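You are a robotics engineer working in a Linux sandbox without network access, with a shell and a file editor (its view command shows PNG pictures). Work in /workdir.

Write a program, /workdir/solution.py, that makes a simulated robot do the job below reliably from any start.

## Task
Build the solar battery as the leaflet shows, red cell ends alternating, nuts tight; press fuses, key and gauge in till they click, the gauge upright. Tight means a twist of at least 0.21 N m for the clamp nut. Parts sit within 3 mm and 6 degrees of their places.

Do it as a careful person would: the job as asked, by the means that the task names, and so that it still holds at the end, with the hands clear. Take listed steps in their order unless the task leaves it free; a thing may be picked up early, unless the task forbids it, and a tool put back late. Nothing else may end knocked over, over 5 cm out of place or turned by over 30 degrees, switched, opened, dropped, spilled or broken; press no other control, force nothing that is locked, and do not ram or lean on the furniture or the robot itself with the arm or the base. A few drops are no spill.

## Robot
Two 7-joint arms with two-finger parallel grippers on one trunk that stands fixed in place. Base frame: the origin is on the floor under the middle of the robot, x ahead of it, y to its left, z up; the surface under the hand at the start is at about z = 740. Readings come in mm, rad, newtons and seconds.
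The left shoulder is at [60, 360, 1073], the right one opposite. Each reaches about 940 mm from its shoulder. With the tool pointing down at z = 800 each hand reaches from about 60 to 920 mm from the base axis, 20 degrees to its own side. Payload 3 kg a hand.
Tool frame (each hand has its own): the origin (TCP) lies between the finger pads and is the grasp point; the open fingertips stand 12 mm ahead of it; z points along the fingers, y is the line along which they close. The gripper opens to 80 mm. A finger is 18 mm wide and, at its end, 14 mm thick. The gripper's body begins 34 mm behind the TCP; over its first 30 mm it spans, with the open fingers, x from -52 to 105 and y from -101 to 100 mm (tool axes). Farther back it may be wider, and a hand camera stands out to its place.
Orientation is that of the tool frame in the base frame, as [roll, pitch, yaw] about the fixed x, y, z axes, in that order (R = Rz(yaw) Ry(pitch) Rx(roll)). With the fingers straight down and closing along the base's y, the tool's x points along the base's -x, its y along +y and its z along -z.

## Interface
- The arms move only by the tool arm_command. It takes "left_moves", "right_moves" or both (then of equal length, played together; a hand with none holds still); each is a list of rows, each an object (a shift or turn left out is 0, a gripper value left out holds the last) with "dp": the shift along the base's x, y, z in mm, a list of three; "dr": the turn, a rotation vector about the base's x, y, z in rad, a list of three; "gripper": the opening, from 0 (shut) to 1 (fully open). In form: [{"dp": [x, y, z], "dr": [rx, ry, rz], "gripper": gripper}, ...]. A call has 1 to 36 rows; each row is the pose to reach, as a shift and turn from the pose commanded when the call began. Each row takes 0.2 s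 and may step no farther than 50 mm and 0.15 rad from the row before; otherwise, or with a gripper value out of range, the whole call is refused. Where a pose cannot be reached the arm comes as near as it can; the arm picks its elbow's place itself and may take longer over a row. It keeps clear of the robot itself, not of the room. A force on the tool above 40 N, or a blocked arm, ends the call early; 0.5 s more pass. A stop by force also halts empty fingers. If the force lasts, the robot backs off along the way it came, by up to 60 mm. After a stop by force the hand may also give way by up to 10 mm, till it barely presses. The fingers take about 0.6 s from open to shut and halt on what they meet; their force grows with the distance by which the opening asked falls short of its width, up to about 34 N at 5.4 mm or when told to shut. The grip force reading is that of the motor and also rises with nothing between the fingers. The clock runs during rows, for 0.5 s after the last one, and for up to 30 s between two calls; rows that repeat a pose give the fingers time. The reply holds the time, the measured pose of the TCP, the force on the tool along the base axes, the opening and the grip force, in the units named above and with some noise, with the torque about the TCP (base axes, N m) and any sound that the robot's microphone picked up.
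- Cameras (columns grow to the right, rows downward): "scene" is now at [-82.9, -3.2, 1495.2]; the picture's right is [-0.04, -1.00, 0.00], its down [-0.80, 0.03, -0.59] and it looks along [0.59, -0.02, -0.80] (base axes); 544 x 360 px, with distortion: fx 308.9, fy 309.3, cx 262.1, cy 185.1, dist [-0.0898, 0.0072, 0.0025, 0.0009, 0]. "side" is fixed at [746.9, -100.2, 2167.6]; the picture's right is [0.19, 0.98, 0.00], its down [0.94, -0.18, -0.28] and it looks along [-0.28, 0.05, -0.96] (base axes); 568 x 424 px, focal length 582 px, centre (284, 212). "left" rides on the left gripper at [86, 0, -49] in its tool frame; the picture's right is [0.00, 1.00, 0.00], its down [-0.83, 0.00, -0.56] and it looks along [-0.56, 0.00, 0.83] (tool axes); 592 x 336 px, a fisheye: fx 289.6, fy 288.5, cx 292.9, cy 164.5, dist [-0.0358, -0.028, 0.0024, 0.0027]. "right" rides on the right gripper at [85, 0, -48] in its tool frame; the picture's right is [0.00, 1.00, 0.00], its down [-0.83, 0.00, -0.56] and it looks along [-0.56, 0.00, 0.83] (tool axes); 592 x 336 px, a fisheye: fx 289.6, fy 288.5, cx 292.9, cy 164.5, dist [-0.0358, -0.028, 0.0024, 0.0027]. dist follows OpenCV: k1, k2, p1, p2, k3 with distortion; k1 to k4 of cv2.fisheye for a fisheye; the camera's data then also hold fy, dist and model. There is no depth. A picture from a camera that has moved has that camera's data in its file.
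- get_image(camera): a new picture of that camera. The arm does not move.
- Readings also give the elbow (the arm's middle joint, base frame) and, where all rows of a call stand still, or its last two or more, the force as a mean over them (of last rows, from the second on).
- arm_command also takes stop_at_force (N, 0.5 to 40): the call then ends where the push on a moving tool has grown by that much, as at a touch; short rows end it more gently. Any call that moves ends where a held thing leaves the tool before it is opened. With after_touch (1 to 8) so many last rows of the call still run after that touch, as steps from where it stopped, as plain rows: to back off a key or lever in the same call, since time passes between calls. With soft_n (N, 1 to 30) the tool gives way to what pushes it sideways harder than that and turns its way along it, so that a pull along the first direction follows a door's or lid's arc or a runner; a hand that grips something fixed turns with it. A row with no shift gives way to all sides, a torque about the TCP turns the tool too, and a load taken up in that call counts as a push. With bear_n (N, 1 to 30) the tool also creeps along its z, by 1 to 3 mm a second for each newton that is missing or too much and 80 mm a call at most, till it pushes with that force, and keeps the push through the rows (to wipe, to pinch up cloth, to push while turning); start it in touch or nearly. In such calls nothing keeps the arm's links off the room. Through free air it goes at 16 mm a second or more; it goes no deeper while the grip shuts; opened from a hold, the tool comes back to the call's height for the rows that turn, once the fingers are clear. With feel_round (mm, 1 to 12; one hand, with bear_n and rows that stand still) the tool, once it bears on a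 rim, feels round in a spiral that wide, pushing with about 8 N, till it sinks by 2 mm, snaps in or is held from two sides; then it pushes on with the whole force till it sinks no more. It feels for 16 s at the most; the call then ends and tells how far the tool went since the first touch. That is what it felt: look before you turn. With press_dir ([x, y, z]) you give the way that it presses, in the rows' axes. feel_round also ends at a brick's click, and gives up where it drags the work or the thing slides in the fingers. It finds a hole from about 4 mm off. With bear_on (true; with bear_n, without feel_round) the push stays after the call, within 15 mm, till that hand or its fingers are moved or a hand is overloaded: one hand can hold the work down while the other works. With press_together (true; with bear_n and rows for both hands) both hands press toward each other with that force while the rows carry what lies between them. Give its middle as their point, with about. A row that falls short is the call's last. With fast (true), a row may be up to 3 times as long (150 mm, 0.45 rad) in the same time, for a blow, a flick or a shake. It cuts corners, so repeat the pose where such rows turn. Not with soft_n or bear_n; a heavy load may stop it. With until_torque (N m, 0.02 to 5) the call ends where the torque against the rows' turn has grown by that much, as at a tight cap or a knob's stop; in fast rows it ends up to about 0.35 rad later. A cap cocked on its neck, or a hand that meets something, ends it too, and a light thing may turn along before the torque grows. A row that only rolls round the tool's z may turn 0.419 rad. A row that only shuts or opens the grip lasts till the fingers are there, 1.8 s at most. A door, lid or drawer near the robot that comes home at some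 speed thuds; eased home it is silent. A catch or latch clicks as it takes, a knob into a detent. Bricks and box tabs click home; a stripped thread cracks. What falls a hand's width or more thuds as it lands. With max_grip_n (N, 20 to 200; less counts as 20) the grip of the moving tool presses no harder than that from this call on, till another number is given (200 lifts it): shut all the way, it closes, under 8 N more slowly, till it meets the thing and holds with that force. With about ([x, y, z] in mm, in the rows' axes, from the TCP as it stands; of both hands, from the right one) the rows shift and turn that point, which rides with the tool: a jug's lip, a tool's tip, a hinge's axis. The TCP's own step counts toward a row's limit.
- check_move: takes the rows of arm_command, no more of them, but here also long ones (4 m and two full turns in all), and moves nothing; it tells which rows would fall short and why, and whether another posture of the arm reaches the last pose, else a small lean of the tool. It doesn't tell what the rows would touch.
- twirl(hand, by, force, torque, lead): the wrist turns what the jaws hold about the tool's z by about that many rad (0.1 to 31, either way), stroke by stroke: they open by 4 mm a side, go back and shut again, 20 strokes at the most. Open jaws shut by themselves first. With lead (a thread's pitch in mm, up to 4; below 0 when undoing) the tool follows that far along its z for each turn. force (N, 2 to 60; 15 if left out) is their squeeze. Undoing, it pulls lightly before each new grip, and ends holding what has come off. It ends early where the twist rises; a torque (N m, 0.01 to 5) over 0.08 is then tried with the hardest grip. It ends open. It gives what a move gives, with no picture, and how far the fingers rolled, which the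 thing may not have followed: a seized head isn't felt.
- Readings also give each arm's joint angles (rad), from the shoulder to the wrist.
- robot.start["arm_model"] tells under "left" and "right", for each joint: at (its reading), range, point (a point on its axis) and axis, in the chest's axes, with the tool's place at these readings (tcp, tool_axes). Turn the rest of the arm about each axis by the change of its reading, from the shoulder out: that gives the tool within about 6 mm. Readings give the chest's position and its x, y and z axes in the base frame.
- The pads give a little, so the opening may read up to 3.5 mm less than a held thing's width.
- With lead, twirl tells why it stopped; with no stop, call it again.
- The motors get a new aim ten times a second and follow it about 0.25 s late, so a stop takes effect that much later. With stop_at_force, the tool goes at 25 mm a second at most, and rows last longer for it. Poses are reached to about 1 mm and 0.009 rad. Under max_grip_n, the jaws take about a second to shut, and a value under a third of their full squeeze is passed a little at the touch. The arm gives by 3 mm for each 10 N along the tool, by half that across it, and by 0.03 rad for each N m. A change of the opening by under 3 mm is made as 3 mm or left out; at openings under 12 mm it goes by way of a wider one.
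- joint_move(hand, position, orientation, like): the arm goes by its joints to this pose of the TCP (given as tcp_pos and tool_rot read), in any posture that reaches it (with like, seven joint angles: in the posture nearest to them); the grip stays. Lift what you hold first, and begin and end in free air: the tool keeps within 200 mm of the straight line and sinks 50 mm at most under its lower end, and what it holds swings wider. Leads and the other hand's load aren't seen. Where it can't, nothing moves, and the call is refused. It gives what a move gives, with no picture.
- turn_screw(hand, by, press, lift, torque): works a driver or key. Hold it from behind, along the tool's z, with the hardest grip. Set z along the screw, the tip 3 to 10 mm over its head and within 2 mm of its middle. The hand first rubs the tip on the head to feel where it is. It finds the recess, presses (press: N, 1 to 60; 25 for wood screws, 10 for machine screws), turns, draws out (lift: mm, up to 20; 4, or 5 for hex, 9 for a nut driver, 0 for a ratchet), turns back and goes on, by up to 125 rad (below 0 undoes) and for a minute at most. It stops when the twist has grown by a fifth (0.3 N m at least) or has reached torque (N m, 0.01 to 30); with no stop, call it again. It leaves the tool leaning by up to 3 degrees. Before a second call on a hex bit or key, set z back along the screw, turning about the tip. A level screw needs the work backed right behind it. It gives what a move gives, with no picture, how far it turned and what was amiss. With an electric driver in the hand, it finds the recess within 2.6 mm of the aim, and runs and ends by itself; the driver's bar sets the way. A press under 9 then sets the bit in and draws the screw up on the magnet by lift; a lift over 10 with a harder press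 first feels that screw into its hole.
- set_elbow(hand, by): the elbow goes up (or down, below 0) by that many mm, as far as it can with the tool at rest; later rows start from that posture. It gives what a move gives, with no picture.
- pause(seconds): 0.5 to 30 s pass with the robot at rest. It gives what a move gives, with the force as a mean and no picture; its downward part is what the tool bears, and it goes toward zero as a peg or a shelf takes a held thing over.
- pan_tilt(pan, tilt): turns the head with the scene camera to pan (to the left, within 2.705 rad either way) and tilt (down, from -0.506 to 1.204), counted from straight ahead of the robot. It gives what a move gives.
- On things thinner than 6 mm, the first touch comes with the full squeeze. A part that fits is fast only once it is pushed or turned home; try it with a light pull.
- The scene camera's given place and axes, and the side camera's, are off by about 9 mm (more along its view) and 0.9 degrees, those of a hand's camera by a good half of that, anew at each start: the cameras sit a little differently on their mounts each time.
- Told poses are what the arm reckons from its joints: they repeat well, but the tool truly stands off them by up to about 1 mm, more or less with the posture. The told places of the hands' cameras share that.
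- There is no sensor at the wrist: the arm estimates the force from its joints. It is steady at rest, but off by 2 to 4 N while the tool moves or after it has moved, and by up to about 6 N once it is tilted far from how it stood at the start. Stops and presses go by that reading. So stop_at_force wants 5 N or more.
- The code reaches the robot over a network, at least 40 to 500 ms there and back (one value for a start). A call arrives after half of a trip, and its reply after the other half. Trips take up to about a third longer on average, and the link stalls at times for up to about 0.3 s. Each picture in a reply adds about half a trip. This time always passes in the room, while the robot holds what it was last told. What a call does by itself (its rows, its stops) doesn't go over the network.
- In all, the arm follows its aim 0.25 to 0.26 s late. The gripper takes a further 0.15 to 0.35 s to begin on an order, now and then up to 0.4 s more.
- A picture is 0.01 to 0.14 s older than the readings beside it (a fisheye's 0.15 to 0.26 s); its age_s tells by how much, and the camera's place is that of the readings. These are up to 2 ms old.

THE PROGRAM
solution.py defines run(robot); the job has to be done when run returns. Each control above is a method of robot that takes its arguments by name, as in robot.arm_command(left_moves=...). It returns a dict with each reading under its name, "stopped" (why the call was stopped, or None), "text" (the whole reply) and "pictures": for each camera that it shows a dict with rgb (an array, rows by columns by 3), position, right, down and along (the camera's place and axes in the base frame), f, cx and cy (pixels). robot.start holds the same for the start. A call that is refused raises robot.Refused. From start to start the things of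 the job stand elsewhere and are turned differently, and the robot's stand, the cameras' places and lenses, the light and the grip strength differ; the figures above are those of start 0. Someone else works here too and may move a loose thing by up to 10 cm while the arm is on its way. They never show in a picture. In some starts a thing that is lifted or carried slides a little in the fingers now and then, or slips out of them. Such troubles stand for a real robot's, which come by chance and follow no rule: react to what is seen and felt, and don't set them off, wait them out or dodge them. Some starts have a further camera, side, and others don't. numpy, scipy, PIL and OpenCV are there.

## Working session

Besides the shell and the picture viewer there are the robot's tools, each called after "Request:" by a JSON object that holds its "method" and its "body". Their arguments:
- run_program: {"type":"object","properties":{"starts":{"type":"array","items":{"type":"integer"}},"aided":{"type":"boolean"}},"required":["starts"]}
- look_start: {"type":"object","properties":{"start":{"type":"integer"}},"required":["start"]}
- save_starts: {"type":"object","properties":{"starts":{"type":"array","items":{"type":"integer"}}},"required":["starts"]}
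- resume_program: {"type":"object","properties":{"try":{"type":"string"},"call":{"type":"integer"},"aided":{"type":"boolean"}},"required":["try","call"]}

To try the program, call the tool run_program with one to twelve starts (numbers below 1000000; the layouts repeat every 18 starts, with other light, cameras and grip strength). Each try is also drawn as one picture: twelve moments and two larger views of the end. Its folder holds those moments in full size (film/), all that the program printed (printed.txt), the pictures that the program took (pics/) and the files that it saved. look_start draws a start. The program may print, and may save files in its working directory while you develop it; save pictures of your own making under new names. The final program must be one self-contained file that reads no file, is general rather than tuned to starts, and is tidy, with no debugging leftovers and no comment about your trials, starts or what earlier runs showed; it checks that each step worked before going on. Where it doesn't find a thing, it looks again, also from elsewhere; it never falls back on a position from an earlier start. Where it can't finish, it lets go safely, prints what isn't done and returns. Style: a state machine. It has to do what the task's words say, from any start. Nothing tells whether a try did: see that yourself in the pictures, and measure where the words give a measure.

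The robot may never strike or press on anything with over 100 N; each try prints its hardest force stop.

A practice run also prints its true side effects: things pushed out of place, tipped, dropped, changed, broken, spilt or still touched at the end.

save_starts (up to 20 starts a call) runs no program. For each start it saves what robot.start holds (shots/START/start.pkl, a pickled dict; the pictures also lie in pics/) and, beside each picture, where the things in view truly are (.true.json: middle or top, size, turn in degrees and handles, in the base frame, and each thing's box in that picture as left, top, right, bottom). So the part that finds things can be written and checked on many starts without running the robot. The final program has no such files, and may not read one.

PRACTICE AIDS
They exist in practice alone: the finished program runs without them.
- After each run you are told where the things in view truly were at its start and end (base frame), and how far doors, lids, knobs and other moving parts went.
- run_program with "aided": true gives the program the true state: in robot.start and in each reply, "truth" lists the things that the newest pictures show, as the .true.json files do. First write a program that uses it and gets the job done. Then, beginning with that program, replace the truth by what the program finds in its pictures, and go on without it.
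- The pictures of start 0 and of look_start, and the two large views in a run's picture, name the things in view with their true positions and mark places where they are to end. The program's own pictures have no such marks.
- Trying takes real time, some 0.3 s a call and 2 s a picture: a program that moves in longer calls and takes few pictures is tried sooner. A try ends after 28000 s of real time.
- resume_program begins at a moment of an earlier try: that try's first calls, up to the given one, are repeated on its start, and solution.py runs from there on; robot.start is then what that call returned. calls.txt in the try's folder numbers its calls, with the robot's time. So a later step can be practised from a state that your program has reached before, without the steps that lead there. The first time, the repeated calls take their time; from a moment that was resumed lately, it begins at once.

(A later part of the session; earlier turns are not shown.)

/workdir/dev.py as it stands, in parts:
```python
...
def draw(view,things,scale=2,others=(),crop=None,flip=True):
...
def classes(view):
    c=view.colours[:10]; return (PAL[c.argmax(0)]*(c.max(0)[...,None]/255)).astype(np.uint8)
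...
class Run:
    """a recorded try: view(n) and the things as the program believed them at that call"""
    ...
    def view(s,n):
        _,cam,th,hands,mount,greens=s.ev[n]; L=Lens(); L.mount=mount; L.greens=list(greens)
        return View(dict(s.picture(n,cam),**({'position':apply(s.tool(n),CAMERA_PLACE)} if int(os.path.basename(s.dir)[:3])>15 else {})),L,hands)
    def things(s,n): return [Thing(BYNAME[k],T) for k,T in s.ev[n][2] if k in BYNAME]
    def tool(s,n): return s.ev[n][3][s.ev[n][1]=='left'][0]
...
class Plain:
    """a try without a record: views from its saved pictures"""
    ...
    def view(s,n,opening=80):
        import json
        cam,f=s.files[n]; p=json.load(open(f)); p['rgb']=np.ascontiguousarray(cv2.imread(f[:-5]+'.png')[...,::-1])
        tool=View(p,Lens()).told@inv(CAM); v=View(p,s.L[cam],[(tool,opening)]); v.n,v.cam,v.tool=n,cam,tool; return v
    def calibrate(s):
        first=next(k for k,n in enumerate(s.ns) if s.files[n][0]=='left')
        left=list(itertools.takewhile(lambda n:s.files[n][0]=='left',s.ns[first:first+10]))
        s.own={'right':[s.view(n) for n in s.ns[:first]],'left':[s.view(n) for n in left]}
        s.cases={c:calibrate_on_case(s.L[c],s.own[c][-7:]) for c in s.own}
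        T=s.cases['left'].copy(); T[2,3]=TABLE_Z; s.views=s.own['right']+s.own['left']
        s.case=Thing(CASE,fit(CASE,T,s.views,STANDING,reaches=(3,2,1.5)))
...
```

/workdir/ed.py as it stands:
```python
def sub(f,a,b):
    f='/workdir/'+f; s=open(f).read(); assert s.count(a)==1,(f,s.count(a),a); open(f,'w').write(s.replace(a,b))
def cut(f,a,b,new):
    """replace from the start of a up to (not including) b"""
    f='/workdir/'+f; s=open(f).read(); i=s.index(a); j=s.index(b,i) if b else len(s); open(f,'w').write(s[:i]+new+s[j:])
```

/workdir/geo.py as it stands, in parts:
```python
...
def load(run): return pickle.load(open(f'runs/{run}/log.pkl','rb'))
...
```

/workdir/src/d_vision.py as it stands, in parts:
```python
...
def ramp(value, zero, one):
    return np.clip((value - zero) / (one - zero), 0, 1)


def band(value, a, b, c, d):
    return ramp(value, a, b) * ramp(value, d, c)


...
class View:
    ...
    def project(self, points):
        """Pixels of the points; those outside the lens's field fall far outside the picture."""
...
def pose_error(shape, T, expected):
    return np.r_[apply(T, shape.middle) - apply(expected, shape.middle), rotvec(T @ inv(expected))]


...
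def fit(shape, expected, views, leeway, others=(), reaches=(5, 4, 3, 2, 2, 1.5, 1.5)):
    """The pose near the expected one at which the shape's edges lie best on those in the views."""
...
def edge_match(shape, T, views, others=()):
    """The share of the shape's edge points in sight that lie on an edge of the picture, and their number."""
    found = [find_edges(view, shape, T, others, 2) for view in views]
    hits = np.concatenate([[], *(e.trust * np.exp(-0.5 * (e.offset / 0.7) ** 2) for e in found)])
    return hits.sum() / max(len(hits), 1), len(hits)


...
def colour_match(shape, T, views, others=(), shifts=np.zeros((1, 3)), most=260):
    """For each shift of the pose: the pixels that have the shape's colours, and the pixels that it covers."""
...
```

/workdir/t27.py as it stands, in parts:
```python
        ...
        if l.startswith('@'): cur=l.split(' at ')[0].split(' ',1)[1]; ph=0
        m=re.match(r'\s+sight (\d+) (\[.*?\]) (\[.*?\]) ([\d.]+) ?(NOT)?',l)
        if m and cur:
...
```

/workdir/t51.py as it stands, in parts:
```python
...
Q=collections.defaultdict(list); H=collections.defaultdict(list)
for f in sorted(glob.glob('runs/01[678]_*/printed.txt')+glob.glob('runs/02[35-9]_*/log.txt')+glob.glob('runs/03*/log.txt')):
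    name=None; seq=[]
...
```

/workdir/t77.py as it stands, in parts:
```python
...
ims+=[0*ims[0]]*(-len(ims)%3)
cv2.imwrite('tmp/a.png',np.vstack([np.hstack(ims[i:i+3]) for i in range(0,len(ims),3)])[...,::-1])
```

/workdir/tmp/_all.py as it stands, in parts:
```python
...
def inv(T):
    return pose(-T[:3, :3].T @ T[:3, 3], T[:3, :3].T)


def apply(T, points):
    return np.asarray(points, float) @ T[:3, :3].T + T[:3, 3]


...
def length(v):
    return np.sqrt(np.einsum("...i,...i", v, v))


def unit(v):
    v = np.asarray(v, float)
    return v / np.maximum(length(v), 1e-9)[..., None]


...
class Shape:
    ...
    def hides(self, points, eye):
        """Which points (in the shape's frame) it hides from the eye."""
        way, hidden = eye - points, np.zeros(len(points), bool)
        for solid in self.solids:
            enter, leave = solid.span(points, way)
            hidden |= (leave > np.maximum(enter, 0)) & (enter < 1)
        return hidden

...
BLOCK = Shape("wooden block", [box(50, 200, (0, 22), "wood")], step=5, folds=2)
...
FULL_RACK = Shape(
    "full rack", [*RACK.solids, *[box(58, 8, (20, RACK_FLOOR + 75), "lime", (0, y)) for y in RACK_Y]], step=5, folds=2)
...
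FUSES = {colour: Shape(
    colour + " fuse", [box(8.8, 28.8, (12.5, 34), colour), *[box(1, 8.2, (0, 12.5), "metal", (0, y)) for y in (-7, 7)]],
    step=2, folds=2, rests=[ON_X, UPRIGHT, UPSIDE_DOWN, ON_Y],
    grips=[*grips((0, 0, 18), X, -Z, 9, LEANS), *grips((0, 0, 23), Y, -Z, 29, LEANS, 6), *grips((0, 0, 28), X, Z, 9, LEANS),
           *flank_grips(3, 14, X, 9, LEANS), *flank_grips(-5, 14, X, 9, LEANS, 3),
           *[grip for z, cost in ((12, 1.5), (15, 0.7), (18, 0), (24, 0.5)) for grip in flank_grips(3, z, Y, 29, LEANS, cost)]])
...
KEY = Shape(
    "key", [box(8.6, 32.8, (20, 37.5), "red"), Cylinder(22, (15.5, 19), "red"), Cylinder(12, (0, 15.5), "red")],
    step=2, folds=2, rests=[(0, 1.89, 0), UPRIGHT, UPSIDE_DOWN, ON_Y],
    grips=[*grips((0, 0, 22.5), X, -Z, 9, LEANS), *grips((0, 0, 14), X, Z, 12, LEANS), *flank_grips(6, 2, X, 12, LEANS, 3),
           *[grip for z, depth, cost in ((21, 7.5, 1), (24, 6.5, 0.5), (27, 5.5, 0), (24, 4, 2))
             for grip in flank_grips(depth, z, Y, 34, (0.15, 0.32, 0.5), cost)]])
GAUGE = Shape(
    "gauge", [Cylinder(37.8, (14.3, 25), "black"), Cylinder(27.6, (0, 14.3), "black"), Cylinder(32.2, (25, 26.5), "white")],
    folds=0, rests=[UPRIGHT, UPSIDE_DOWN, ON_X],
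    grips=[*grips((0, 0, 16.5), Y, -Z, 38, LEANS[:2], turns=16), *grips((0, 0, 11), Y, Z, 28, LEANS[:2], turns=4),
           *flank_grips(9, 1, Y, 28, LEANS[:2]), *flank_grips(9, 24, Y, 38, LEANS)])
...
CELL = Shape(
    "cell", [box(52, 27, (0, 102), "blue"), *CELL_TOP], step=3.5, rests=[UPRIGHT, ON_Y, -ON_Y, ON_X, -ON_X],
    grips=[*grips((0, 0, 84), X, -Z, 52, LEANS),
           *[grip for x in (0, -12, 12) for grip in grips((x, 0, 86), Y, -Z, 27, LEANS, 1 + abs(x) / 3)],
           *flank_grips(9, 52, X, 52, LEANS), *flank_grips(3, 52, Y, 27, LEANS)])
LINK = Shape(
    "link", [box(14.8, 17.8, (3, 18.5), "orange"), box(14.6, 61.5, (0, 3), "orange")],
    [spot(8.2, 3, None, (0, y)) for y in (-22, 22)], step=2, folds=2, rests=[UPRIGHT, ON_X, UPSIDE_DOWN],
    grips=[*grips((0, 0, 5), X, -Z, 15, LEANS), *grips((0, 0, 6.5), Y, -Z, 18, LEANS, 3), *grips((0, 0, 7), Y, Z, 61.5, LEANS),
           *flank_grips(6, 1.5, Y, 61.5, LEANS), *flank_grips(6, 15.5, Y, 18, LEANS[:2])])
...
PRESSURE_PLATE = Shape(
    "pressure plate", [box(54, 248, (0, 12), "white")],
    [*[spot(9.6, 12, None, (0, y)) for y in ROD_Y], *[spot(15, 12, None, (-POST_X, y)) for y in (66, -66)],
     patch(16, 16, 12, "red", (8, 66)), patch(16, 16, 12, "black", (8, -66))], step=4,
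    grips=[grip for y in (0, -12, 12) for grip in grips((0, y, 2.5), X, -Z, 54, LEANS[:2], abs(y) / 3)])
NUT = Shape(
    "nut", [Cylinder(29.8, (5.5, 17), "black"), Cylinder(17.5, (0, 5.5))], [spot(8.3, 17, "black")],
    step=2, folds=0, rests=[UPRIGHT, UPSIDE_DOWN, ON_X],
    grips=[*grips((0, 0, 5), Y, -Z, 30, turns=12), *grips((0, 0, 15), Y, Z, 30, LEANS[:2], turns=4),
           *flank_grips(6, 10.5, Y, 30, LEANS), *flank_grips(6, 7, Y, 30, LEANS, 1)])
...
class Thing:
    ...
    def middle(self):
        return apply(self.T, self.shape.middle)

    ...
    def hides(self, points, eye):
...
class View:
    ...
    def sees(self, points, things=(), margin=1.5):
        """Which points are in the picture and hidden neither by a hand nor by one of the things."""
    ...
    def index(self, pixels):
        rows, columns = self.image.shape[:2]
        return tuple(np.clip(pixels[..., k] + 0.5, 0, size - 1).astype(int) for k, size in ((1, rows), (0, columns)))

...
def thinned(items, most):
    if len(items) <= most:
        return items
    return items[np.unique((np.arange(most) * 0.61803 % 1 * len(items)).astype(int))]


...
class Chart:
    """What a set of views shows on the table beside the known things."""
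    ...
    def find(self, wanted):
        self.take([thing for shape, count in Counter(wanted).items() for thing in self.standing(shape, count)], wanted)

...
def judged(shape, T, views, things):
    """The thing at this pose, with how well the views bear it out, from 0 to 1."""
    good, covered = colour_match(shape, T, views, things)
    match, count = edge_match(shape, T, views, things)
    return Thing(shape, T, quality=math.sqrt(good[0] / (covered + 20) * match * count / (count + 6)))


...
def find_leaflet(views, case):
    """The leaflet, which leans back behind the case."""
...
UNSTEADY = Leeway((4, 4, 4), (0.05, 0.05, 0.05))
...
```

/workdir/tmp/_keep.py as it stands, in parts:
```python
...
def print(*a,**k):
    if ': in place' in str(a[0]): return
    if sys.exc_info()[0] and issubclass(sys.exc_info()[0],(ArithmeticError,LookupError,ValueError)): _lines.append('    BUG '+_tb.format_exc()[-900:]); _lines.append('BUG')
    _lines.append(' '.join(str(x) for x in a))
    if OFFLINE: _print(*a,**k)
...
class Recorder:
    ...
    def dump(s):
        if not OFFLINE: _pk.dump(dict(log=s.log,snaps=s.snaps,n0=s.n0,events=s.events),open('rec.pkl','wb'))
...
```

```bash
cd /workdir; export OMP_NUM_THREADS=1 OPENBLAS_NUM_THREADS=1; sed -n 29,160p src/d_vision.py; sed -n 138,144p src/g_finder.py; sed -n 60,85p dev.py
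```

```text
class View:
    """A picture and the camera that took it. hands are the (pose, opening) of the hands that may hide things."""

    def __init__(self, picture, lens, hands=()):
        self.lens = lens
        self.image = (picture["rgb"] * lens.balance(picture["rgb"])).astype(np.float32)
        u, _, vt = np.linalg.svd(np.array([picture["right"], picture["down"], picture["along"]], float).T)
        self.told = pose(picture["position"], u @ vt)
        self.focal = np.array([picture["f"], picture.get("fy", picture["f"])], float)
        self.centre = np.array([picture["cx"], picture["cy"]], float)
        self.dist = np.array(picture.get("dist", np.zeros(5)), float)
        self.fisheye = picture.get("model") == "fisheye"
        self.hulls = []
        for T, opening in hands:
            own = length(apply(T, CAMERA_PLACE) - self.eye) < 30
            if own or length(T[:3, 3] - self.eye) < 400 or not self.fisheye:
                self.hulls += [(hull.placed(T, opening), hull) for hull in ([*FINGERS, PALM] if own else HAND)]

    @property
    def T(self):
        return self.told @ pose(self.lens.mount[:3], rot(self.lens.mount[3:]))

    @property
    def eye(self):
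        return apply(self.told, self.lens.mount[:3])

    def project(self, points):
        """Pixels of the points; those outside the lens's field fall far outside the picture."""
        q = apply(inv(self.T), points)
        k, radius = self.dist, length(q[..., :2])
        off_axis = np.arctan2(radius, q[..., 2])
        if self.fisheye:
            t2 = off_axis ** 2
            bent = off_axis * (1 + t2 * (k[0] + t2 * (k[1] + t2 * (k[2] + t2 * k[3]))))
            m = q[..., :2] * (bent / np.maximum(radius, 1e-9))[..., None]
        else:
            x, y = (q[..., i] / np.maximum(q[..., 2], 1) for i in (0, 1))
            r2 = x * x + y * y
            g = 1 + r2 * (k[0] + r2 * (k[1] + r2 * k[4]))
            m = np.stack([x * g + 2 * k[2] * x * y + k[3] * (r2 + 2 * x * x),
                          y * g + k[2] * (r2 + 2 * y * y) + 2 * k[3] * x * y], -1)
        return np.where((off_axis < 0.98)[..., None], m * self.focal + self.centre, -1000.0)

    def slopes(self, points):
        """The points' pixels, and how these change per mm along each base axis."""
        pixels = self.project(points + np.vstack([np.zeros(3), 0.01 * np.eye(3)])[:, None])
        return pixels[0], np.moveaxis(pixels[1:] - pixels[0], 0, -1) / 0.01

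    def inside(self, pixels, border=3):
        rows, columns = self.image.shape[:2]
        return np.all((pixels > border) & (pixels < [columns - 1 - border, rows - 1 - border]), -1)

    def sees(self, points, things=(), margin=1.5):
        """Which points are in the picture and hidden neither by a hand nor by one of the things."""
        seen, eye = self.inside(self.project(points)), self.eye
        if not seen.any():
            return seen
        middle = points[seen].mean(0)
        extent, way = length(points[seen] - middle).max() + margin, middle - eye

        def in_the_way(centre, radius):
            t = min(max((centre - eye) @ way / (way @ way), 0), 1)
            return math.dist(centre, eye + t * way) < radius + extent * min(1, 1.3 * t + 0.2)

        for T, hull in self.hulls:
            if in_the_way(apply(T, hull.middle), hull.radius):
                seen[seen] = ~hull.hides(apply(inv(T), points[seen]), apply(inv(T), eye), margin)
        for thing in things:
            if in_the_way(thing.middle, thing.shape.radius):
                seen[seen] = ~thing.hides(points[seen], eye)
        return seen

    def covered(self, things, colours=None):
        """The pixels that the hands and the things take up; if colours are given, only their pieces in those."""
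        mask = np.zeros(self.image.shape[:2], np.uint8)
        clouds = [apply(thing.T, wire) for thing in things for colour, wire in thing.shape.wires
                  if colours is None or colour in colours]
        clouds += [apply(T, hull.skin) for T, hull in self.hulls if hull is not PALM]
        for cloud in clouds:
            pixels = self.project(cloud)
            pixels = np.rint(pixels[pixels[:, 0] > -1000]).astype(np.int32)
            if len(pixels) > 2:
                cv2.fillConvexPoly(mask, cv2.convexHull(pixels), 1)
        return cv2.dilate(mask, np.ones((5, 5), np.uint8)) > 0

    @cached_property
    def colours(self):
        """For each pixel, how well it fits each of COLOURS, from 0 to 255."""
        rgb = cv2.GaussianBlur(self.image, (0, 0), 0.7)
        hue = (cv2.cvtColor(rgb, cv2.COLOR_RGB2HSV)[..., 0] + 60) % 360 - 60
        value = rgb.max(-1)
        depth = (value - rgb.min(-1)) / (value + 10)
        green = (rgb[..., 1] - (rgb[..., 0] + rgb[..., 2]) / 2) / (value + 50)
        plain = ramp(depth * (value + 10) / (value + 25), 0.27, 0.19) * ramp(green, 0.085, 0.055)
        fits = {"table": band(hue, 68, 82, 165, 185) * ramp(green, 0.045, 0.08),
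                "red": band(hue, -35, -22, 9, 15) * ramp(depth, 0.22, 0.36),
                "orange": band(hue, 9, 15, 36, 44) * ramp(depth, 0.4, 0.54),
                "yellow": band(hue, 32, 39, 54, 60) * ramp(depth, 0.38, 0.52),
                "lime": band(hue, 38, 45, 72, 82) * ramp(depth, 0.3, 0.42),
                "blue": band(hue, 180, 195, 240, 255) * ramp(depth, 0.26, 0.4),
                "wood": band(hue, 8, 15, 38, 48) * band(depth, 0.18, 0.28, 0.58, 0.7),
                "black": np.maximum(plain * ramp(value, 95, 70), ramp(value, 58, 40) * ramp(depth, 0.45, 0.35)),
                "grey": plain * band(value, 25, 45, 150, 185),
                "white": plain * ramp(value, 95, 135),
                "brass": band(hue, 12, 22, 65, 80) * ramp(depth, 0.15, 0.3),
                "metal": plain * ramp(value, 45, 75)}
        return (255 * np.stack([fits[colour] for colour in COLOURS])).astype(np.uint8)

    @cached_property
    def ridges(self):
        """For each pixel, the edges near it: a complex number whose angle is twice that of their normal."""
        rgb = cv2.GaussianBlur(self.image, (0, 0), 0.7)
        rise = cv2.Sobel(rgb, -1, 1, 0, scale=0.125) + 1j * cv2.Sobel(rgb, -1, 0, 1, scale=0.125)
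        doubled = np.sum(rise ** 2, -1) / (25 + 0.25 * rgb.mean(-1)) ** 2
        doubled *= ramp(np.sqrt(np.abs(doubled)), 0.05, 0.3) / (np.abs(doubled) + 1e-9)
        return ndimage.gaussian_filter(doubled, 1.0).astype(np.complex64)

    def index(self, pixels):
        rows, columns = self.image.shape[:2]
        return tuple(np.clip(pixels[..., k] + 0.5, 0, size - 1).astype(int) for k, size in ((1, rows), (0, columns)))

    def likeness(self, pixels, paints):
        """How well the pixels fit the colours of these numbers, from 0 to 1."""
        return self.colours[(paints, *self.index(pixels))] / 255.0

    def sample(self, pixels):
        flat = pixels.reshape(len(pixels), -1, 2).astype(np.float32)
        colours = cv2.remap(self.image, flat, None, cv2.INTER_CUBIC, borderMode=cv2.BORDER_REPLICATE)
        return colours.reshape(*pixels.shape[:-1], 3)


# ---------------------------------------------------------------- poses from edges
def judged(shape, T, views, things):
    """The thing at this pose, with how well the views bear it out, from 0 to 1."""
    good, covered = colour_match(shape, T, views, things)
    match, count = edge_match(shape, T, views, things)
    return Thing(shape, T, quality=math.sqrt(good[0] / (covered + 20) * match * count / (count + 6)))


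        s.pics={}
        for f in glob.glob(s.dir+'/pics/*.json'):
            if 'true' not in f: s.pics.setdefault(tuple(__import__('json').load(open(f))['position']),[]).append(f[:-5]+'.png')
    def picture(s,n,cam):
        p=dict(s.log[n-s.n0][2]['pictures'][cam]); fs=s.pics[tuple(p['position'])]
        f=[f for f in fs if os.path.basename(f) in (f'{n:03d}_{cam}.png',f'{n-s.n0:03d}_{cam}.png')] or fs
        p['rgb']=np.ascontiguousarray(cv2.imread(f[0])[...,::-1]); return p
    def view(s,n):
        _,cam,th,hands,mount,greens=s.ev[n]; L=Lens(); L.mount=mount; L.greens=list(greens)
        return View(dict(s.picture(n,cam),**({'position':apply(s.tool(n),CAMERA_PLACE)} if int(os.path.basename(s.dir)[:3])>15 else {})),L,hands)
    def things(s,n): return [Thing(BYNAME[k],T) for k,T in s.ev[n][2] if k in BYNAME]
    def tool(s,n): return s.ev[n][3][s.ev[n][1]=='left'][0]
CAM=pose(CAMERA_PLACE,np.array([[0,1,0],[-math.cos(CAMERA_PITCH),0,-math.sin(CAMERA_PITCH)],CAMERA_AXIS]).T)
class Plain:
    """a try without a record: views from its saved pictures"""
    def __init__(s,name):
        import json
        s.dir=glob.glob(f'/workdir/runs/{name}*')[0]; s.L={'left':Lens(),'right':Lens()}; s.files={}
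        for f in glob.glob(s.dir+'/pics/*t.json'):
            n,cam=os.path.basename(f)[:-5].split('_')
            if cam in s.L and int(n): s.files[int(n)]=(cam,f)
        s.ns=sorted(s.files)
    def view(s,n,opening=80):
        import json
        cam,f=s.files[n]; p=json.load(open(f)); p['rgb']=np.ascontiguousarray(cv2.imread(f[:-5]+'.png')[...,::-1])
        tool=View(p,Lens()).told@inv(CAM); v=View(p,s.L[cam],[(tool,opening)]); v.n,v.cam,v.tool=n,cam,tool; return v
```

```bash
cd /workdir; export OMP_NUM_THREADS=1 OPENBLAS_NUM_THREADS=1; cat > t80.py <<'E'
from dev import *
R=Run('045_start145'); ims=[]
for n in (162,212,245,278,312):
    v=R.view(n); th=R.things(n); p=next(t for t in th if t.shape is FUSES['yellow']); others=[t for t in th if t is not p]
    T=fit(p.shape,p.T,[v],UNSTEADY,others,(6,5,4,3,2,2,1.5))
    for W in (p.T,T):
        g,c=colour_match(p.shape,W,[v],others); m,k=edge_match(p.shape,W,[v],others)
        print(n,pose_error(p.shape,W,p.T).round(2),'colour',round(g[0]/c,2),round(c),'edge',round(m,2),k)
    px=v.project(apply(p.T,[0,0,p.shape.high[2]])).astype(int); rgb=v.image[px[1]-2:px[1]+3,px[0]-2:px[0]+3].mean((0,1)); print('   rgb',rgb.round(),'hue',cv2.cvtColor(rgb[None,None].astype(np.float32),cv2.COLOR_RGB2HSV)[0,0,0].round())
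    ims.append(np.vstack([draw(v,[Thing(p.shape,T)],5,others,crop=(p.middle,120),flip=False),cv2.resize(cv2.getRectSubPix(classes(v),(48,48),tuple(map(float,v.project(p.middle)))),(240,240),interpolation=0)]))
cv2.imwrite('tmp/a.png',np.hstack(ims)[...,::-1])
E
python3 t80.py; sed -n 13,28p src/d_vision.py; grep -n "lime\|yellow" src/*.py | cut -c1-170
```

```text
162 [0. 0. 0. 0. 0. 0.] colour 0.2 845 edge 0.11 44
162 [ 1.08  1.52  3.29  0.   -0.02 -0.01] colour 0.2 970 edge 0.67 47
   rgb [183. 184.  68.] hue 61.0
212 [0. 0. 0. 0. 0. 0.] colour 0.3 1001 edge 0.53 49
212 [-0.69  0.43  0.37 -0.01  0.01 -0.01] colour 0.25 1039 edge 0.83 49
   rgb [183. 184.  65.] hue 61.0
245 [0. 0. 0. 0. 0. 0.] colour 0.28 1001 edge 0.49 47
245 [ 0.75 -1.06  3.17 -0.01  0.01  0.02] colour 0.26 1099 edge 0.83 49
   rgb [182. 184.  62.] hue 61.0
278 [0. 0. 0. 0. 0. 0.] colour 0.29 893 edge 0.63 52
278 [-0.45  0.31  1.49 -0.03 -0.    0.02] colour 0.2 922 edge 0.84 53
   rgb [182. 183.  43.] hue 61.0
312 [0. 0. 0. 0. 0. 0.] colour 0.8 763 edge 0.57 38
312 [ 0.23 -0.45  0.97  0.02  0.01  0.  ] colour 0.75 779 edge 0.92 39
   rgb [182. 168.  38.] hue 54.0
class Lens:
    """What is learnt about one camera: how it truly sits on its mount, and how it shows the table's green."""

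    def __init__(self):
        self.mount = np.zeros(6)
        self.greens = []

    def balance(self, rgb):
        hue, saturation, value = cv2.split(cv2.cvtColor(rgb, cv2.COLOR_RGB2HSV))
        table = (hue > 38) & (hue < 80) & (saturation > 35) & (value > 30) & (value < 215)
        if table.mean() > 0.08 or not self.greens:
            self.greens.append(np.median(rgb[table], 0) if table.any() else np.array([92.0, 110.0, 84.0]))
        cast = np.median([g / g[1] for g in self.greens], 0)
        return np.array([0.835, 1.0, 0.765]) / cast * 110 / np.median([g[1] for g in self.greens])


src/b_models.py:218:COLOURS = ["table", "red", "orange", "yellow", "lime", "blue", "wood", "black", "grey", "white", "brass", "metal"]
src/b_models.py:222:FUSE_Y = {"red": 98.0, "blue": 52.0, "yellow": 6.0}
src/b_models.py:241:    "full rack", [*RACK.solids, *[box(58, 8, (20, RACK_FLOOR + 75), "lime", (0, y)) for y in RACK_Y]], step=5, folds=2)
src/b_models.py:265:    "insulating plate", [box(58, 8, (0, 75), "lime")], step=4, folds=2, rests=[UPRIGHT, ON_Y, ON_X],
src/d_vision.py:126:                "yellow": band(hue, 32, 39, 54, 60) * ramp(depth, 0.38, 0.52),
src/d_vision.py:127:                "lime": band(hue, 38, 45, 72, 82) * ramp(depth, 0.3, 0.42),
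src/g_finder.py:8:              "yellow": {"yellow", "lime", "brass"}, "lime": {"yellow", "lime"}, "black": {"black", "grey", "metal", None}}
```

View /workdir/tmp/a.png

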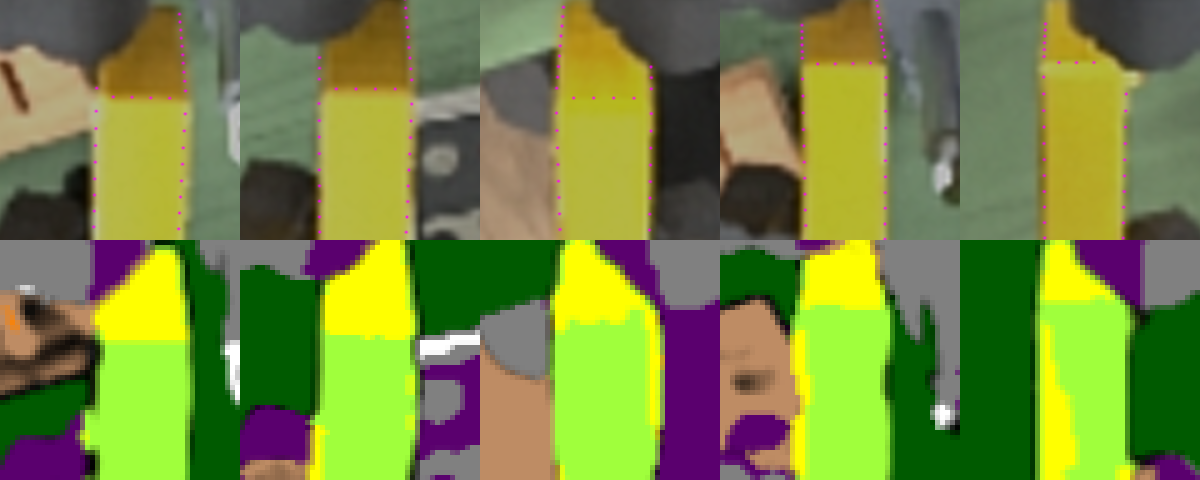

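```bash
cd /workdir; export OMP_NUM_THREADS=1 OPENBLAS_NUM_THREADS=1; cat > t81.py <<'E'
"""colour share of the part in work at each good sighting; hue/value samples -> tmp/hues_K.pkl"""
from dev import *
import re
rows=[]
for d in sorted(glob.glob('runs/04[45]_start*')+glob.glob('runs/025_start*'))[int(sys.argv[1])::2]:
    name=os.path.basename(d); R=Run(name+'/'[:0]) if False else Run(name)
    if os.path.basename(R.dir)!=name: continue
    part=None
    for l in open(d+'/log.txt'):
        if m:=re.match(r'@\d+ (.*?) at \[(.*?)\]',l): part=m[1]
        if (m:=re.match(r'\s+sight (\d+) ',l)) and part:
            n=int(m[1]); v=R.view(n); th=R.things(n); tool=R.tool(n)
            p=min((t for t in th if t.shape.name==part),key=lambda t:length(t.middle-tool[:3,3])); others=[t for t in th if t is not p]
            T=fit(p.shape,p.T,[v],UNSTEADY,others,(5,3,2,1.5)); g,c=colour_match(p.shape,T,[v],others); e,k=edge_match(p.shape,T,[v],others)
            s=p.shape; eye=apply(inv(T),v.eye); ok=np.flatnonzero(np.sum(unit(eye-s.skin)*s.normal,1)>0.3); ok=thinned(ok,150); P=apply(T,s.skin[ok]+0.3*s.normal[ok]); seen=v.sees(P,others)&~s.hides(s.skin[ok]+0.3*s.normal[ok],eye)
            rgb=v.image[v.index(v.project(P[seen]))]
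            rows.append((name,n,part,p.middle[2]>950,g[0]/max(c,1),c,e,k,rgb,s.paint[ok][seen]))
    pickle.dump(rows,open(f'tmp/hues_{sys.argv[1]}.pkl','wb'))
E
(timeout 560 python3 t81.py 0 > tmp/h0.txt 2>&1 &); timeout 560 python3 t81.py 1; sleep 5; cat tmp/h0.txt; cat > t82.py <<'E'
import pickle,numpy as np
rows=sum((pickle.load(open(f'tmp/hues_{k}.pkl','rb')) for k in (0,1)),[]); print(len(rows),len({r[0] for r in rows}))
for part in sorted({r[2] for r in rows}):
    for up in (0,1):
        rs=[r for r in rows if r[2]==part and r[3]==up and r[6]>0.6 and r[5]>100]
        if rs: c=np.array([r[4] for r in rs]); print(f'{part:17s}{"air" if up else "   "} n={len(rs):4d} colour pct 0,2,10,50',np.percentile(c,[0,2,10,50]).round(2),[(r[0][1:3]+':'+r[0][9:],r[1]) for r in sorted(rs,key=lambda r:r[4])[:4] if r[4]<0.45])
E
python3 t82.py
```

```text
Traceback (most recent call last):
  File "/workdir/t81.py", line 12, in <module>
    n=int(m[1]); v=R.view(n); th=R.things(n); tool=R.tool(n)
                   ~~~~~~^^^
  File "/workdir/dev.py", line 69, in view
    return View(dict(s.picture(n,cam),**({'position':apply(s.tool(n),CAMERA_PLACE)} if int(os.path.basename(s.dir)[:3])>15 else {})),L,hands)
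                     ~~~~~~~~~^^^^^^^
  File "/workdir/dev.py", line 64, in picture
    p=dict(s.log[n-s.n0][2]['pictures'][cam]); fs=s.pics[tuple(p['position'])]
           ~~~~~~~~~~~~~~~~~~~~~~~~~~~~^^^^^
KeyError: 'left'
2600 30
black terminal       n=  85 colour pct 0,2,10,50 [0.78 0.82 0.86 0.91] []
blue fuse            n= 151 colour pct 0,2,10,50 [0.58 0.71 0.81 0.9 ] []
blue fuse        air n=  89 colour pct 0,2,10,50 [0.62 0.69 0.8  0.98] []
cell                 n= 398 colour pct 0,2,10,50 [0.64 0.78 0.82 0.95] []
cell             air n=  17 colour pct 0,2,10,50 [0.8  0.81 0.86 0.95] []
gauge                n=  90 colour pct 0,2,10,50 [0.77 0.81 0.83 0.87] []
insulating plate     n= 299 colour pct 0,2,10,50 [0.28 0.82 0.9  0.98] [('44:139', 402)]
insulating plate air n=   9 colour pct 0,2,10,50 [0.94 0.94 0.95 0.98] []
key                  n=  75 colour pct 0,2,10,50 [0.85 0.88 0.9  0.93] []
key              air n=  63 colour pct 0,2,10,50 [0.49 0.53 0.64 0.91] []
link                 n= 345 colour pct 0,2,10,50 [0.63 0.81 0.87 0.96] []
link             air n=   3 colour pct 0,2,10,50 [0.98 0.98 0.98 0.98] []
nut                  n= 193 colour pct 0,2,10,50 [0.89 0.91 0.93 0.97] []
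pressure plate       n= 122 colour pct 0,2,10,50 [0.68 0.85 0.96 0.98] []
red fuse             n=  96 colour pct 0,2,10,50 [0.59 0.67 0.73 0.89] []
red fuse         air n=  84 colour pct 0,2,10,50 [0.78 0.8  0.85 0.94] []
red terminal         n=  84 colour pct 0,2,10,50 [0.72 0.74 0.78 0.85] []
red terminal     air n=   3 colour pct 0,2,10,50 [0.84 0.84 0.84 0.84] []
yellow fuse          n= 140 colour pct 0,2,10,50 [0.35 0.38 0.61 0.94] [('44:139', 228), ('44:139', 200), ('44:139', 202), ('25:85', 131)]
yellow fuse      air n=  89 colour pct 0,2,10,50 [0.54 0.56 0.62 0.97] []
```

```bash
cd /workdir; export OMP_NUM_THREADS=1 OPENBLAS_NUM_THREADS=1; cat >> t82.py <<'E'
import cv2
for part,paint in (('yellow fuse',3),('insulating plate',4),('key',None)):
    rs=[r for r in rows if r[2]==part and r[6]>0.6 and len(r[8])]
    rgb=np.vstack([r[8] for r in rs]); pt=np.concatenate([r[9] for r in rs]); print(part,np.bincount(pt))
    rgb=rgb[pt==(paint or np.bincount(pt).argmax())]; h=cv2.cvtColor(rgb[None].astype(np.float32),cv2.COLOR_RGB2HSV)[0]; hue,val=h[:,0],h[:,2]
    H=np.histogram2d(val,hue,[[0,90,120,150,170,190,210,400],[0,20,28,32,36,39,45,50,54,57,60,63,66,70,76,90]])[0]
    print('   hue<',[20,28,32,36,39,45,50,54,57,60,63,66,70,76,90]); print(np.round(1000*H/len(hue)).astype(int))
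E
python3 t82.py | tail -28; sed -n 1,60p src/g_finder.py
```

```text
yellow fuse      air n=  89 colour pct 0,2,10,50 [0.54 0.56 0.62 0.97] []
yellow fuse [    0     0     0 19563     0     0     0     0     0     0     0  3559]
   hue< [20, 28, 32, 36, 39, 45, 50, 54, 57, 60, 63, 66, 70, 76, 90]
[[  0   0   0   1   4  62  28   4   2   1   1   1   1   1   1]
 [  0   0   0   1   3  77  16   1   0   0   0   0   0   0   0]
 [  0   0   0   1  11 114   7   1   0   0   0   0   0   0   0]
 [  0   0   0   1   7  84  16   1   0   0   0   6   8   3   2]
 [  0   0   0   1   3 104  39   3   1   1   0   0   0   0   0]
 [  0   0   0   1   2 144  44   0   0   0   0   0   0   0   0]
 [  0   0   0   3   5 137  41   1   0   0   0   0   0   0   0]]
insulating plate [    0     0     0     0 28581]
   hue< [20, 28, 32, 36, 39, 45, 50, 54, 57, 60, 63, 66, 70, 76, 90]
[[ 0  0  0  2  4 23 52 38 15  9  5  1  1  1  0]
 [ 0  0  1  2  3 13 59 95 51 28 16  5  1  0  0]
 [ 0  0  1  1  0  4 19 63 86 71 24  3  1  0  0]
 [ 0  0  0  0  0  0  2  7 48 57 10  3  3  0  0]
 [ 0  0  0  0  0  0  0  3 40 58  9  0  0  0  0]
 [ 0  0  0  0  0  0  0  1 24 26  3  0  0  0  0]
 [ 0  0  0  0  0  0  0  0  3  5  1  0  0  0  0]]
key [    0 11433]
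   hue< [20, 28, 32, 36, 39, 45, 50, 54, 57, 60, 63, 66, 70, 76, 90]
[[145   6   2   2   1   1   0   0   0   0   0   0   0   0   1]
 [190   3   1   0   1   0   0   0   0   0   0   0   0   0   0]
 [224   1   0   0   0   0   0   0   0   0   0   0   0   0   0]
 [157   0   0   0   0   0   0   0   0   0   0   0   0   0   0]
 [110   0   0   0   0   0   0   0   0   0   0   0   0   0   0]
 [ 25   0   0   0   0   0   0   0   0   0   0   0   0   0   0]
 [  2   0   0   0   0   0   0   0   0   0   0   0   0   0   0]]


# ---------------------------------------------------------------- finding things

CHART_STEP = 5.0
CHART_X, CHART_Y = np.arange(150, 1000, CHART_STEP), np.arange(-750, 850, CHART_STEP)
LOOKALIKES = {"red": {"red", "orange"}, "orange": {"red", "orange", "wood", "brass"}, "blue": {"blue"},
              "yellow": {"yellow", "lime", "brass"}, "lime": {"yellow", "lime"}, "black": {"black", "grey", "metal", None}}


class Chart:
    """What a set of views shows on the table beside the known things."""

    def __init__(self, views, things, on_table=None):
        self.views, self.things = views, list(things)
        self.open = [~view.covered(things) for view in views]
        self.on_table = self.table_top() if on_table is None else on_table

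    def greenness(self):
        """For each point of the chart, how much it looks like the table, and how well it is seen."""
        found = self.votes(lattice(CHART_X, CHART_Y, [TABLE_Z]), [COLOURS.index("table")], self.open)
        return [chart.reshape(len(CHART_X), -1) for chart in found]

    def table_top(self):
        """Which points of the chart are on the table and not behind the leaflet."""
        points = lattice(CHART_X, CHART_Y, [TABLE_Z])
        green = points[ndimage.binary_opening(self.greenness()[0] > 0.6, iterations=2).ravel(), :2]
        outline = ConvexHull(green, qhull_options="QJ").equations if len(green) > 3 else np.array([[0, 0, 1.0]])
        on_table = (points[:, :2] @ outline[:, :2].T + outline[:, 2]).max(1) < -3
        for leaflet in (thing for thing in self.things if thing.shape is LEAFLET):
            local = apply(inv(leaflet.T), points)
            on_table &= (local[:, 2] > 0) | (np.abs(local[:, 1]) > LEAFLET.high[1] + 8)
        return on_table

    def clutter(self):
        """Which points of the chart are taken up by things that are too broad for parts."""
        green, weight = self.greenness()
        core = ndimage.distance_transform_edt((green < 0.35) & (weight > 0.5) & self.on_table.reshape(green.shape))
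        return ndimage.binary_dilation(core * CHART_STEP > 40, iterations=12).ravel()

    def votes(self, points, paints, masks):
        """How far the views agree that the points have one of these colours, and the weight of the views at each point."""
        total, weight = np.zeros(len(points)), np.full(len(points), 0.2)
        for view, unexplained in zip(self.views, masks):
            distance = length(points - view.eye)
            near = np.flatnonzero(distance < 520)
            pixels = view.project(points[near])
            index = view.index(pixels)
            share = view.inside(pixels) * unexplained[index] * np.minimum(300 / distance[near], 1.5) ** 2
            total[near] += share * np.max([view.colours[paint][index] for paint in paints], 0) / 255
            weight[near] += share
        return total / weight, weight

    def spots(self, shape, rest, count, masks, levels=TABLE_Z):
        """The places at which the views show most of the shape's colours, if it lies on these levels."""
        lying = apply(resting(shape, rest, np.zeros(3), TABLE_Z), shape.hull)
        extent = np.ptp(lying, axis=0)
        points = lattice(CHART_X, CHART_Y, [max(0.6 * extent[2], extent[2] - 40)]) + np.outer(levels, Z)
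        painted = np.bincount(shape.paint, shape.area, len(COLOURS)) * [colour != "metal" for colour in COLOURS]
        chart = self.votes(points, np.flatnonzero(painted > 0.05 * shape.area.sum()), masks)[0].reshape(len(CHART_X), -1)
```

```bash
cd /workdir; export OMP_NUM_THREADS=1 OPENBLAS_NUM_THREADS=1; python3 - <<'E'
from ed import *
sub('src/d_vision.py','''        fits = {"table"''','''        glare = 22 * ramp(value, 130, 150)  # Where it is overexposed, yellow turns toward green.
        fits = {"table"''')
sub('src/d_vision.py','''band(hue, 32, 39, 54, 60) * ramp(depth, 0.38, 0.52)''','''band(hue, 32, 39, 54 + glare, 60 + glare) * ramp(depth, 0.38, 0.52)''')
E
cat > t83.py <<'E'
from dev import *
rows=sum((pickle.load(open(f'tmp/hues_{k}.pkl','rb')) for k in (0,1)),[])
low=[(r[0],r[1],r[2],r[4]) for r in sorted(rows,key=lambda r:r[4]) if r[6]>0.6 and r[5]>100 and r[2] in('yellow fuse','key','blue fuse')][:16]+[('045_start145',n,'yellow fuse',0.25) for n in (162,212,245,278)]
ims=[]
for name,n,part,c0 in low:
    R=Run(name); v=R.view(n); th=R.things(n); tool=R.tool(n)
    p=min((t for t in th if t.shape.name==part),key=lambda t:length(t.middle-tool[:3,3])); others=[t for t in th if t is not p]
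    T=fit(p.shape,p.T,[v],UNSTEADY,others,(5,3,2,1.5)); g,c=colour_match(p.shape,T,[v],others)
    print(name,n,part,round(c0,2),'->',round(g[0]/c,2),'q',round(judged(p.shape,T,[v],others).quality,2))
    im=draw(v,[Thing(p.shape,T)],2,others,crop=(p.middle,100),flip=False); cv2.putText(im,f'{name[9:]}:{n}',(4,16),0,0.5,(255,255,255),2); ims.append(im)
cv2.imwrite('tmp/a.png',np.vstack([np.hstack(ims[i:i+5]) for i in range(0,20,5)])[...,::-1])
E
python3 t83.py
```

```text
044_start139 228 yellow fuse 0.35 -> 0.53 q 0.63
044_start139 200 yellow fuse 0.36 -> 0.78 q 0.77
044_start139 202 yellow fuse 0.38 -> 0.38 q 0.52
025_start85 131 yellow fuse 0.38 -> 0.38 q 0.55
044_start139 205 yellow fuse 0.43 -> 0.44 q 0.56
025_start89 122 yellow fuse 0.45 -> 0.45 q 0.59
025_start91 151 yellow fuse 0.46 -> 0.46 q 0.54
025_start89 125 yellow fuse 0.47 -> 0.47 q 0.61
044_start143 131 yellow fuse 0.48 -> 0.48 q 0.62
044_start145 176 yellow fuse 0.49 -> 0.49 q 0.59
044_start145 227 key 0.49 -> 0.49 q 0.57
045_start125 127 yellow fuse 0.5 -> 0.5 q 0.6
044_start139 230 yellow fuse 0.52 -> 0.52 q 0.58
025_start83 266 key 0.53 -> 0.53 q 0.58
044_start146 190 yellow fuse 0.54 -> 0.54 q 0.63
025_start87 208 key 0.55 -> 0.55 q 0.56
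045_start145 162 yellow fuse 0.25 -> 0.95 q 0.75
045_start145 212 yellow fuse 0.25 -> 0.96 q 0.84
045_start145 245 yellow fuse 0.25 -> 0.99 q 0.85
045_start145 278 yellow fuse 0.25 -> 0.95 q 0.84
```

View /workdir/tmp/a.png

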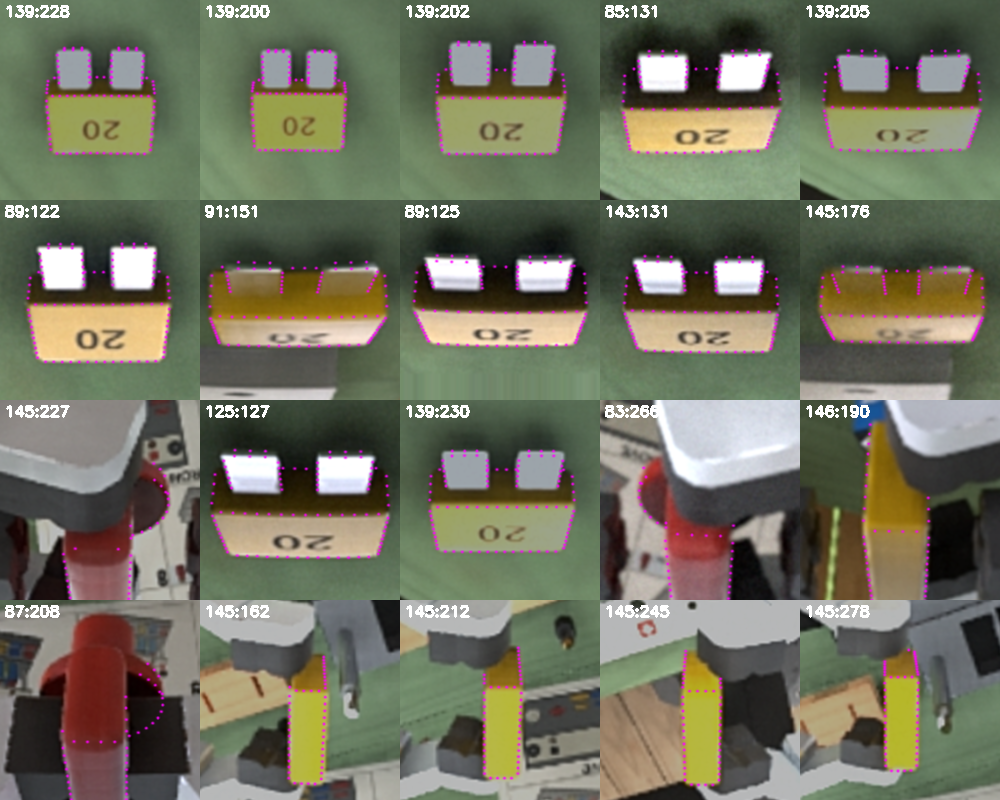

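```bash
cd /workdir; export OMP_NUM_THREADS=1 OPENBLAS_NUM_THREADS=1; python3 - <<'E'
from ed import *
sub('src/d_vision.py','''        glare = 22 * ramp(value, 130, 150)  # Where it is overexposed, yellow turns toward green.
''','''        glare = ramp(value, 130, 150)  # In glare, yellow turns pale and greenish.
''')
sub('src/d_vision.py','''band(hue, 32, 39, 54 + glare, 60 + glare) * ramp(depth, 0.38, 0.52)''','''band(hue, 32, 39, 54 + 22 * glare, 60 + 22 * glare) * ramp(depth + 0.12 * glare, 0.38, 0.52)''')
E
python3 t83.py | awk '{print $1,$2,$(NF-4),$(NF-2),$NF}' | tr '\n' ';'; echo; sed -n '/^def resurvey/,$p' dev.py; ls runs | grep "^04[15]" | tr '\n' ' '
```

```text
044_start139 228 0.35 0.89 0.81;044_start139 200 0.36 0.94 0.85;044_start139 202 0.38 0.58 0.64;025_start85 131 0.38 0.6 0.68;044_start139 205 0.43 0.53 0.62;025_start89 122 0.45 0.75 0.77;025_start91 151 0.46 0.5 0.56;025_start89 125 0.47 0.48 0.61;044_start143 131 0.48 0.51 0.64;044_start145 176 0.49 0.56 0.64;044_start145 227 0.49 0.49 0.57;045_start125 127 0.5 0.51 0.61;044_start139 230 0.52 0.61 0.63;025_start83 266 0.53 0.53 0.58;044_start146 190 0.54 0.67 0.7;025_start87 208 0.55 0.55 0.56;045_start145 162 0.25 1.0 0.76;045_start145 212 0.25 0.99 0.85;045_start145 245 0.25 1.0 0.85;045_start145 278 0.25 0.98 0.85;
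def resurvey(R):
    """the things of a Plain try as its survey finds them"""
    f=f'tmp/sv_{os.path.basename(R.dir)}.pkl'
    R.calibrate()
    j=Job.__new__(Job); j.steps=leaflet_steps(); j.step=j.steps[0]; j.lost=[]; j.arms=[]; j.case=R.case
    if os.path.exists(f):
        th,j.on_table=pickle.load(open(f,'rb')); j.things=[Thing(BYNAME[k],T) for k,T in th]; j.case=j.things[0]; return j
    chart=Chart(R.views,[R.case,find_leaflet(R.views,R.case)])
    chart.find([PRESSURE_PLATE, FULL_RACK, BLOCK] + [CELL] * 4)
    chart.find([LINK] * 3 + [GAUGE, KEY, NUT, NUT, *FUSES.values()])
    chart.find(list(TERMINALS.values()))
    j.things,j.on_table=chart.things,chart.on_table&~chart.clutter()
    for thing in list(j.things):
        if thing.shape is FULL_RACK:
            thing.shape = RACK; j.things += [Thing(INSULATOR, thing.T @ pose([0, y, RACK_FLOOR])) for y in RACK_Y]
    j.discover(R.views)
    pickle.dump(([(t.shape.name,t.T) for t in j.things],j.on_table),open(f,'wb')); return j
041_start143 041_start144 041_start145 041_start146 041_start147 041_start148 041_start149 041_start150 041_start151 041_start152 041_start160 041_start178 045_start101 045_start120 045_start124 045_start125 045_start139 045_start141 045_start143 045_start144 045_start145 045_start146 045_start150 045_start152 
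```

```bash
cd /workdir; export OMP_NUM_THREADS=1 OPENBLAS_NUM_THREADS=1; cat > t84.py <<'E'
from dev import *
import dev; dev.note=lambda *a:None
t0=time.time()
for d in sorted(glob.glob('runs/035_start*')+glob.glob('runs/038_start*')+glob.glob('runs/041_start*'))[int(sys.argv[1])::2]:
    if time.time()-t0>520: break
    name=os.path.basename(d); R=Plain(name); R.calibrate()
    chart=Chart(R.views,[R.case,find_leaflet(R.views,R.case)])
    chart.find([PRESSURE_PLATE, FULL_RACK, BLOCK] + [CELL] * 4); chart.find([LINK] * 3 + [GAUGE, KEY, NUT, NUT, *FUSES.values()])
    y=[t for t in chart.things if t.shape is FUSES['yellow']]
    print(name,int(name[9:])%18,len(chart.things),[(t.middle.round().tolist(),round(t.quality,2)) for t in y],flush=True)
E
(timeout 570 python3 t84.py 0 > tmp/h0.txt 2>&1 &); timeout 570 python3 t84.py 1 > tmp/h1.txt 2>&1; sleep 8; cat tmp/h0.txt tmp/h1.txt | sort -k2 -n
```

```text
035_start126 0 19 [([638.0, -397.0, 744.0], 0.85)]
041_start144 0 19 [([636.0, -399.0, 744.0], 0.82)]
035_start127 1 19 [([385.0, -129.0, 744.0], 0.87)]
041_start145 1 19 [([385.0, -128.0, 744.0], 0.83)]
035_start128 2 18 [([642.0, -43.0, 744.0], 0.81)]
041_start146 2 18 [([641.0, -43.0, 744.0], 0.84)]
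035_start129 3 19 [([680.0, 9.0, 744.0], 0.83)]
041_start147 3 19 [([680.0, 8.0, 744.0], 0.78)]
035_start130 4 19 [([716.0, 282.0, 744.0], 0.79)]
041_start148 4 19 [([717.0, 283.0, 744.0], 0.81)]
035_start131 5 19 [([681.0, 184.0, 744.0], 0.84)]
041_start149 5 18 [([681.0, 185.0, 744.0], 0.68)]
038_start132 6 18 [([706.0, -311.0, 744.0], 0.85)]
041_start150 6 18 [([707.0, -312.0, 744.0], 0.86)]
038_start133 7 18 [([317.0, -367.0, 744.0], 0.85)]
041_start151 7 19 [([318.0, -368.0, 744.0], 0.85)]
038_start134 8 18 [([416.0, 161.0, 744.0], 0.89)]
041_start152 8 18 [([418.0, 160.0, 744.0], 0.78)]
038_start135 9 18 [([321.0, -316.0, 744.0], 0.83)]
038_start136 10 19 [([750.0, -146.0, 744.0], 0.81)]
038_start137 11 19 [([508.0, -25.0, 744.0], 0.85)]
035_start120 12 19 [([457.0, -368.0, 744.0], 0.82)]
038_start138 12 19 [([458.0, -370.0, 744.0], 0.8)]
035_start121 13 19 [([299.0, -232.0, 744.0], 0.87)]
038_start139 13 19 [([298.0, -231.0, 744.0], 0.86)]
035_start122 14 19 [([715.0, -9.0, 744.0], 0.82)]
038_start140 14 19 [([714.0, -9.0, 744.0], 0.8)]
035_start123 15 19 [([370.0, -401.0, 744.0], 0.82)]
038_start141 15 19 [([370.0, -401.0, 744.0], 0.88)]
035_start124 16 18 [([423.0, -167.0, 744.0], 0.88)]
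038_start142 16 18 [([425.0, -168.0, 744.0], 0.82)]
041_start160 16 19 [([424.0, -166.0, 744.0], 0.86)]
041_start178 16 19 [([424.0, -167.0, 744.0], 0.85)]
035_start125 17 18 [([439.0, -217.0, 744.0], 0.86)]
038_start125 17 19 [([439.0, -218.0, 744.0], 0.88)]
041_start143 17 19 [([439.0, -218.0, 744.0], 0.92)]
```

```bash
cd /workdir; for f in runs/04[45]_start*/log.txt; do echo -n "$(basename $(dirname $f)): "; awk '/^@/{exit} /FOUND|MISSING/{printf "%s; ", $0}' $f | sed 's/  */ /g' | cut -c1-200; echo; done | grep FOUND; echo; cat runs/04[45]_start*/log.txt | grep "^    sight" | awk '{q=$NF; if(q=="NOT")next; if(q<0.6)c++; n++} END{print c,n}'; cat runs/04[45]_start*/log.txt | grep "^    check" | awk '{q=$NF; print q}' | sort -n | head -12 | tr '\n' ' '
```

```text
044_start135:  FOUND cell [337. 361. 798.] up [ 0. -0. 1.] 0.76; 
044_start146:  FOUND red fuse [ 327. -126. 751.] up [ 0.92 0.01 -0.4 ] 0.71; 
044_start150:  FOUND cell [437. 364. 799.] up [0. 0. 1.] 0.81; 
044_start152:  FOUND cell [638. 536. 798.] up [-0. 0. 1.] 0.8; 
045_start120:  FOUND cell [633. 369. 798.] up [-0. 0. 1.] 0.76; 
045_start124:  FOUND cell [690. 313. 799.] up [ 0. -0. 1.] 0.8; 
045_start146:  FOUND red fuse [ 328. -126. 751.] up [-0.92 -0.01 -0.39] 0.68; 
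045_start150:  FOUND cell [437. 364. 799.] up [0. 0. 1.] 0.79; 

14 2098
0.61 0.61 0.61 0.64 0.64 0.64 0.64 0.64 0.65 0.65 0.65 0.65 
```

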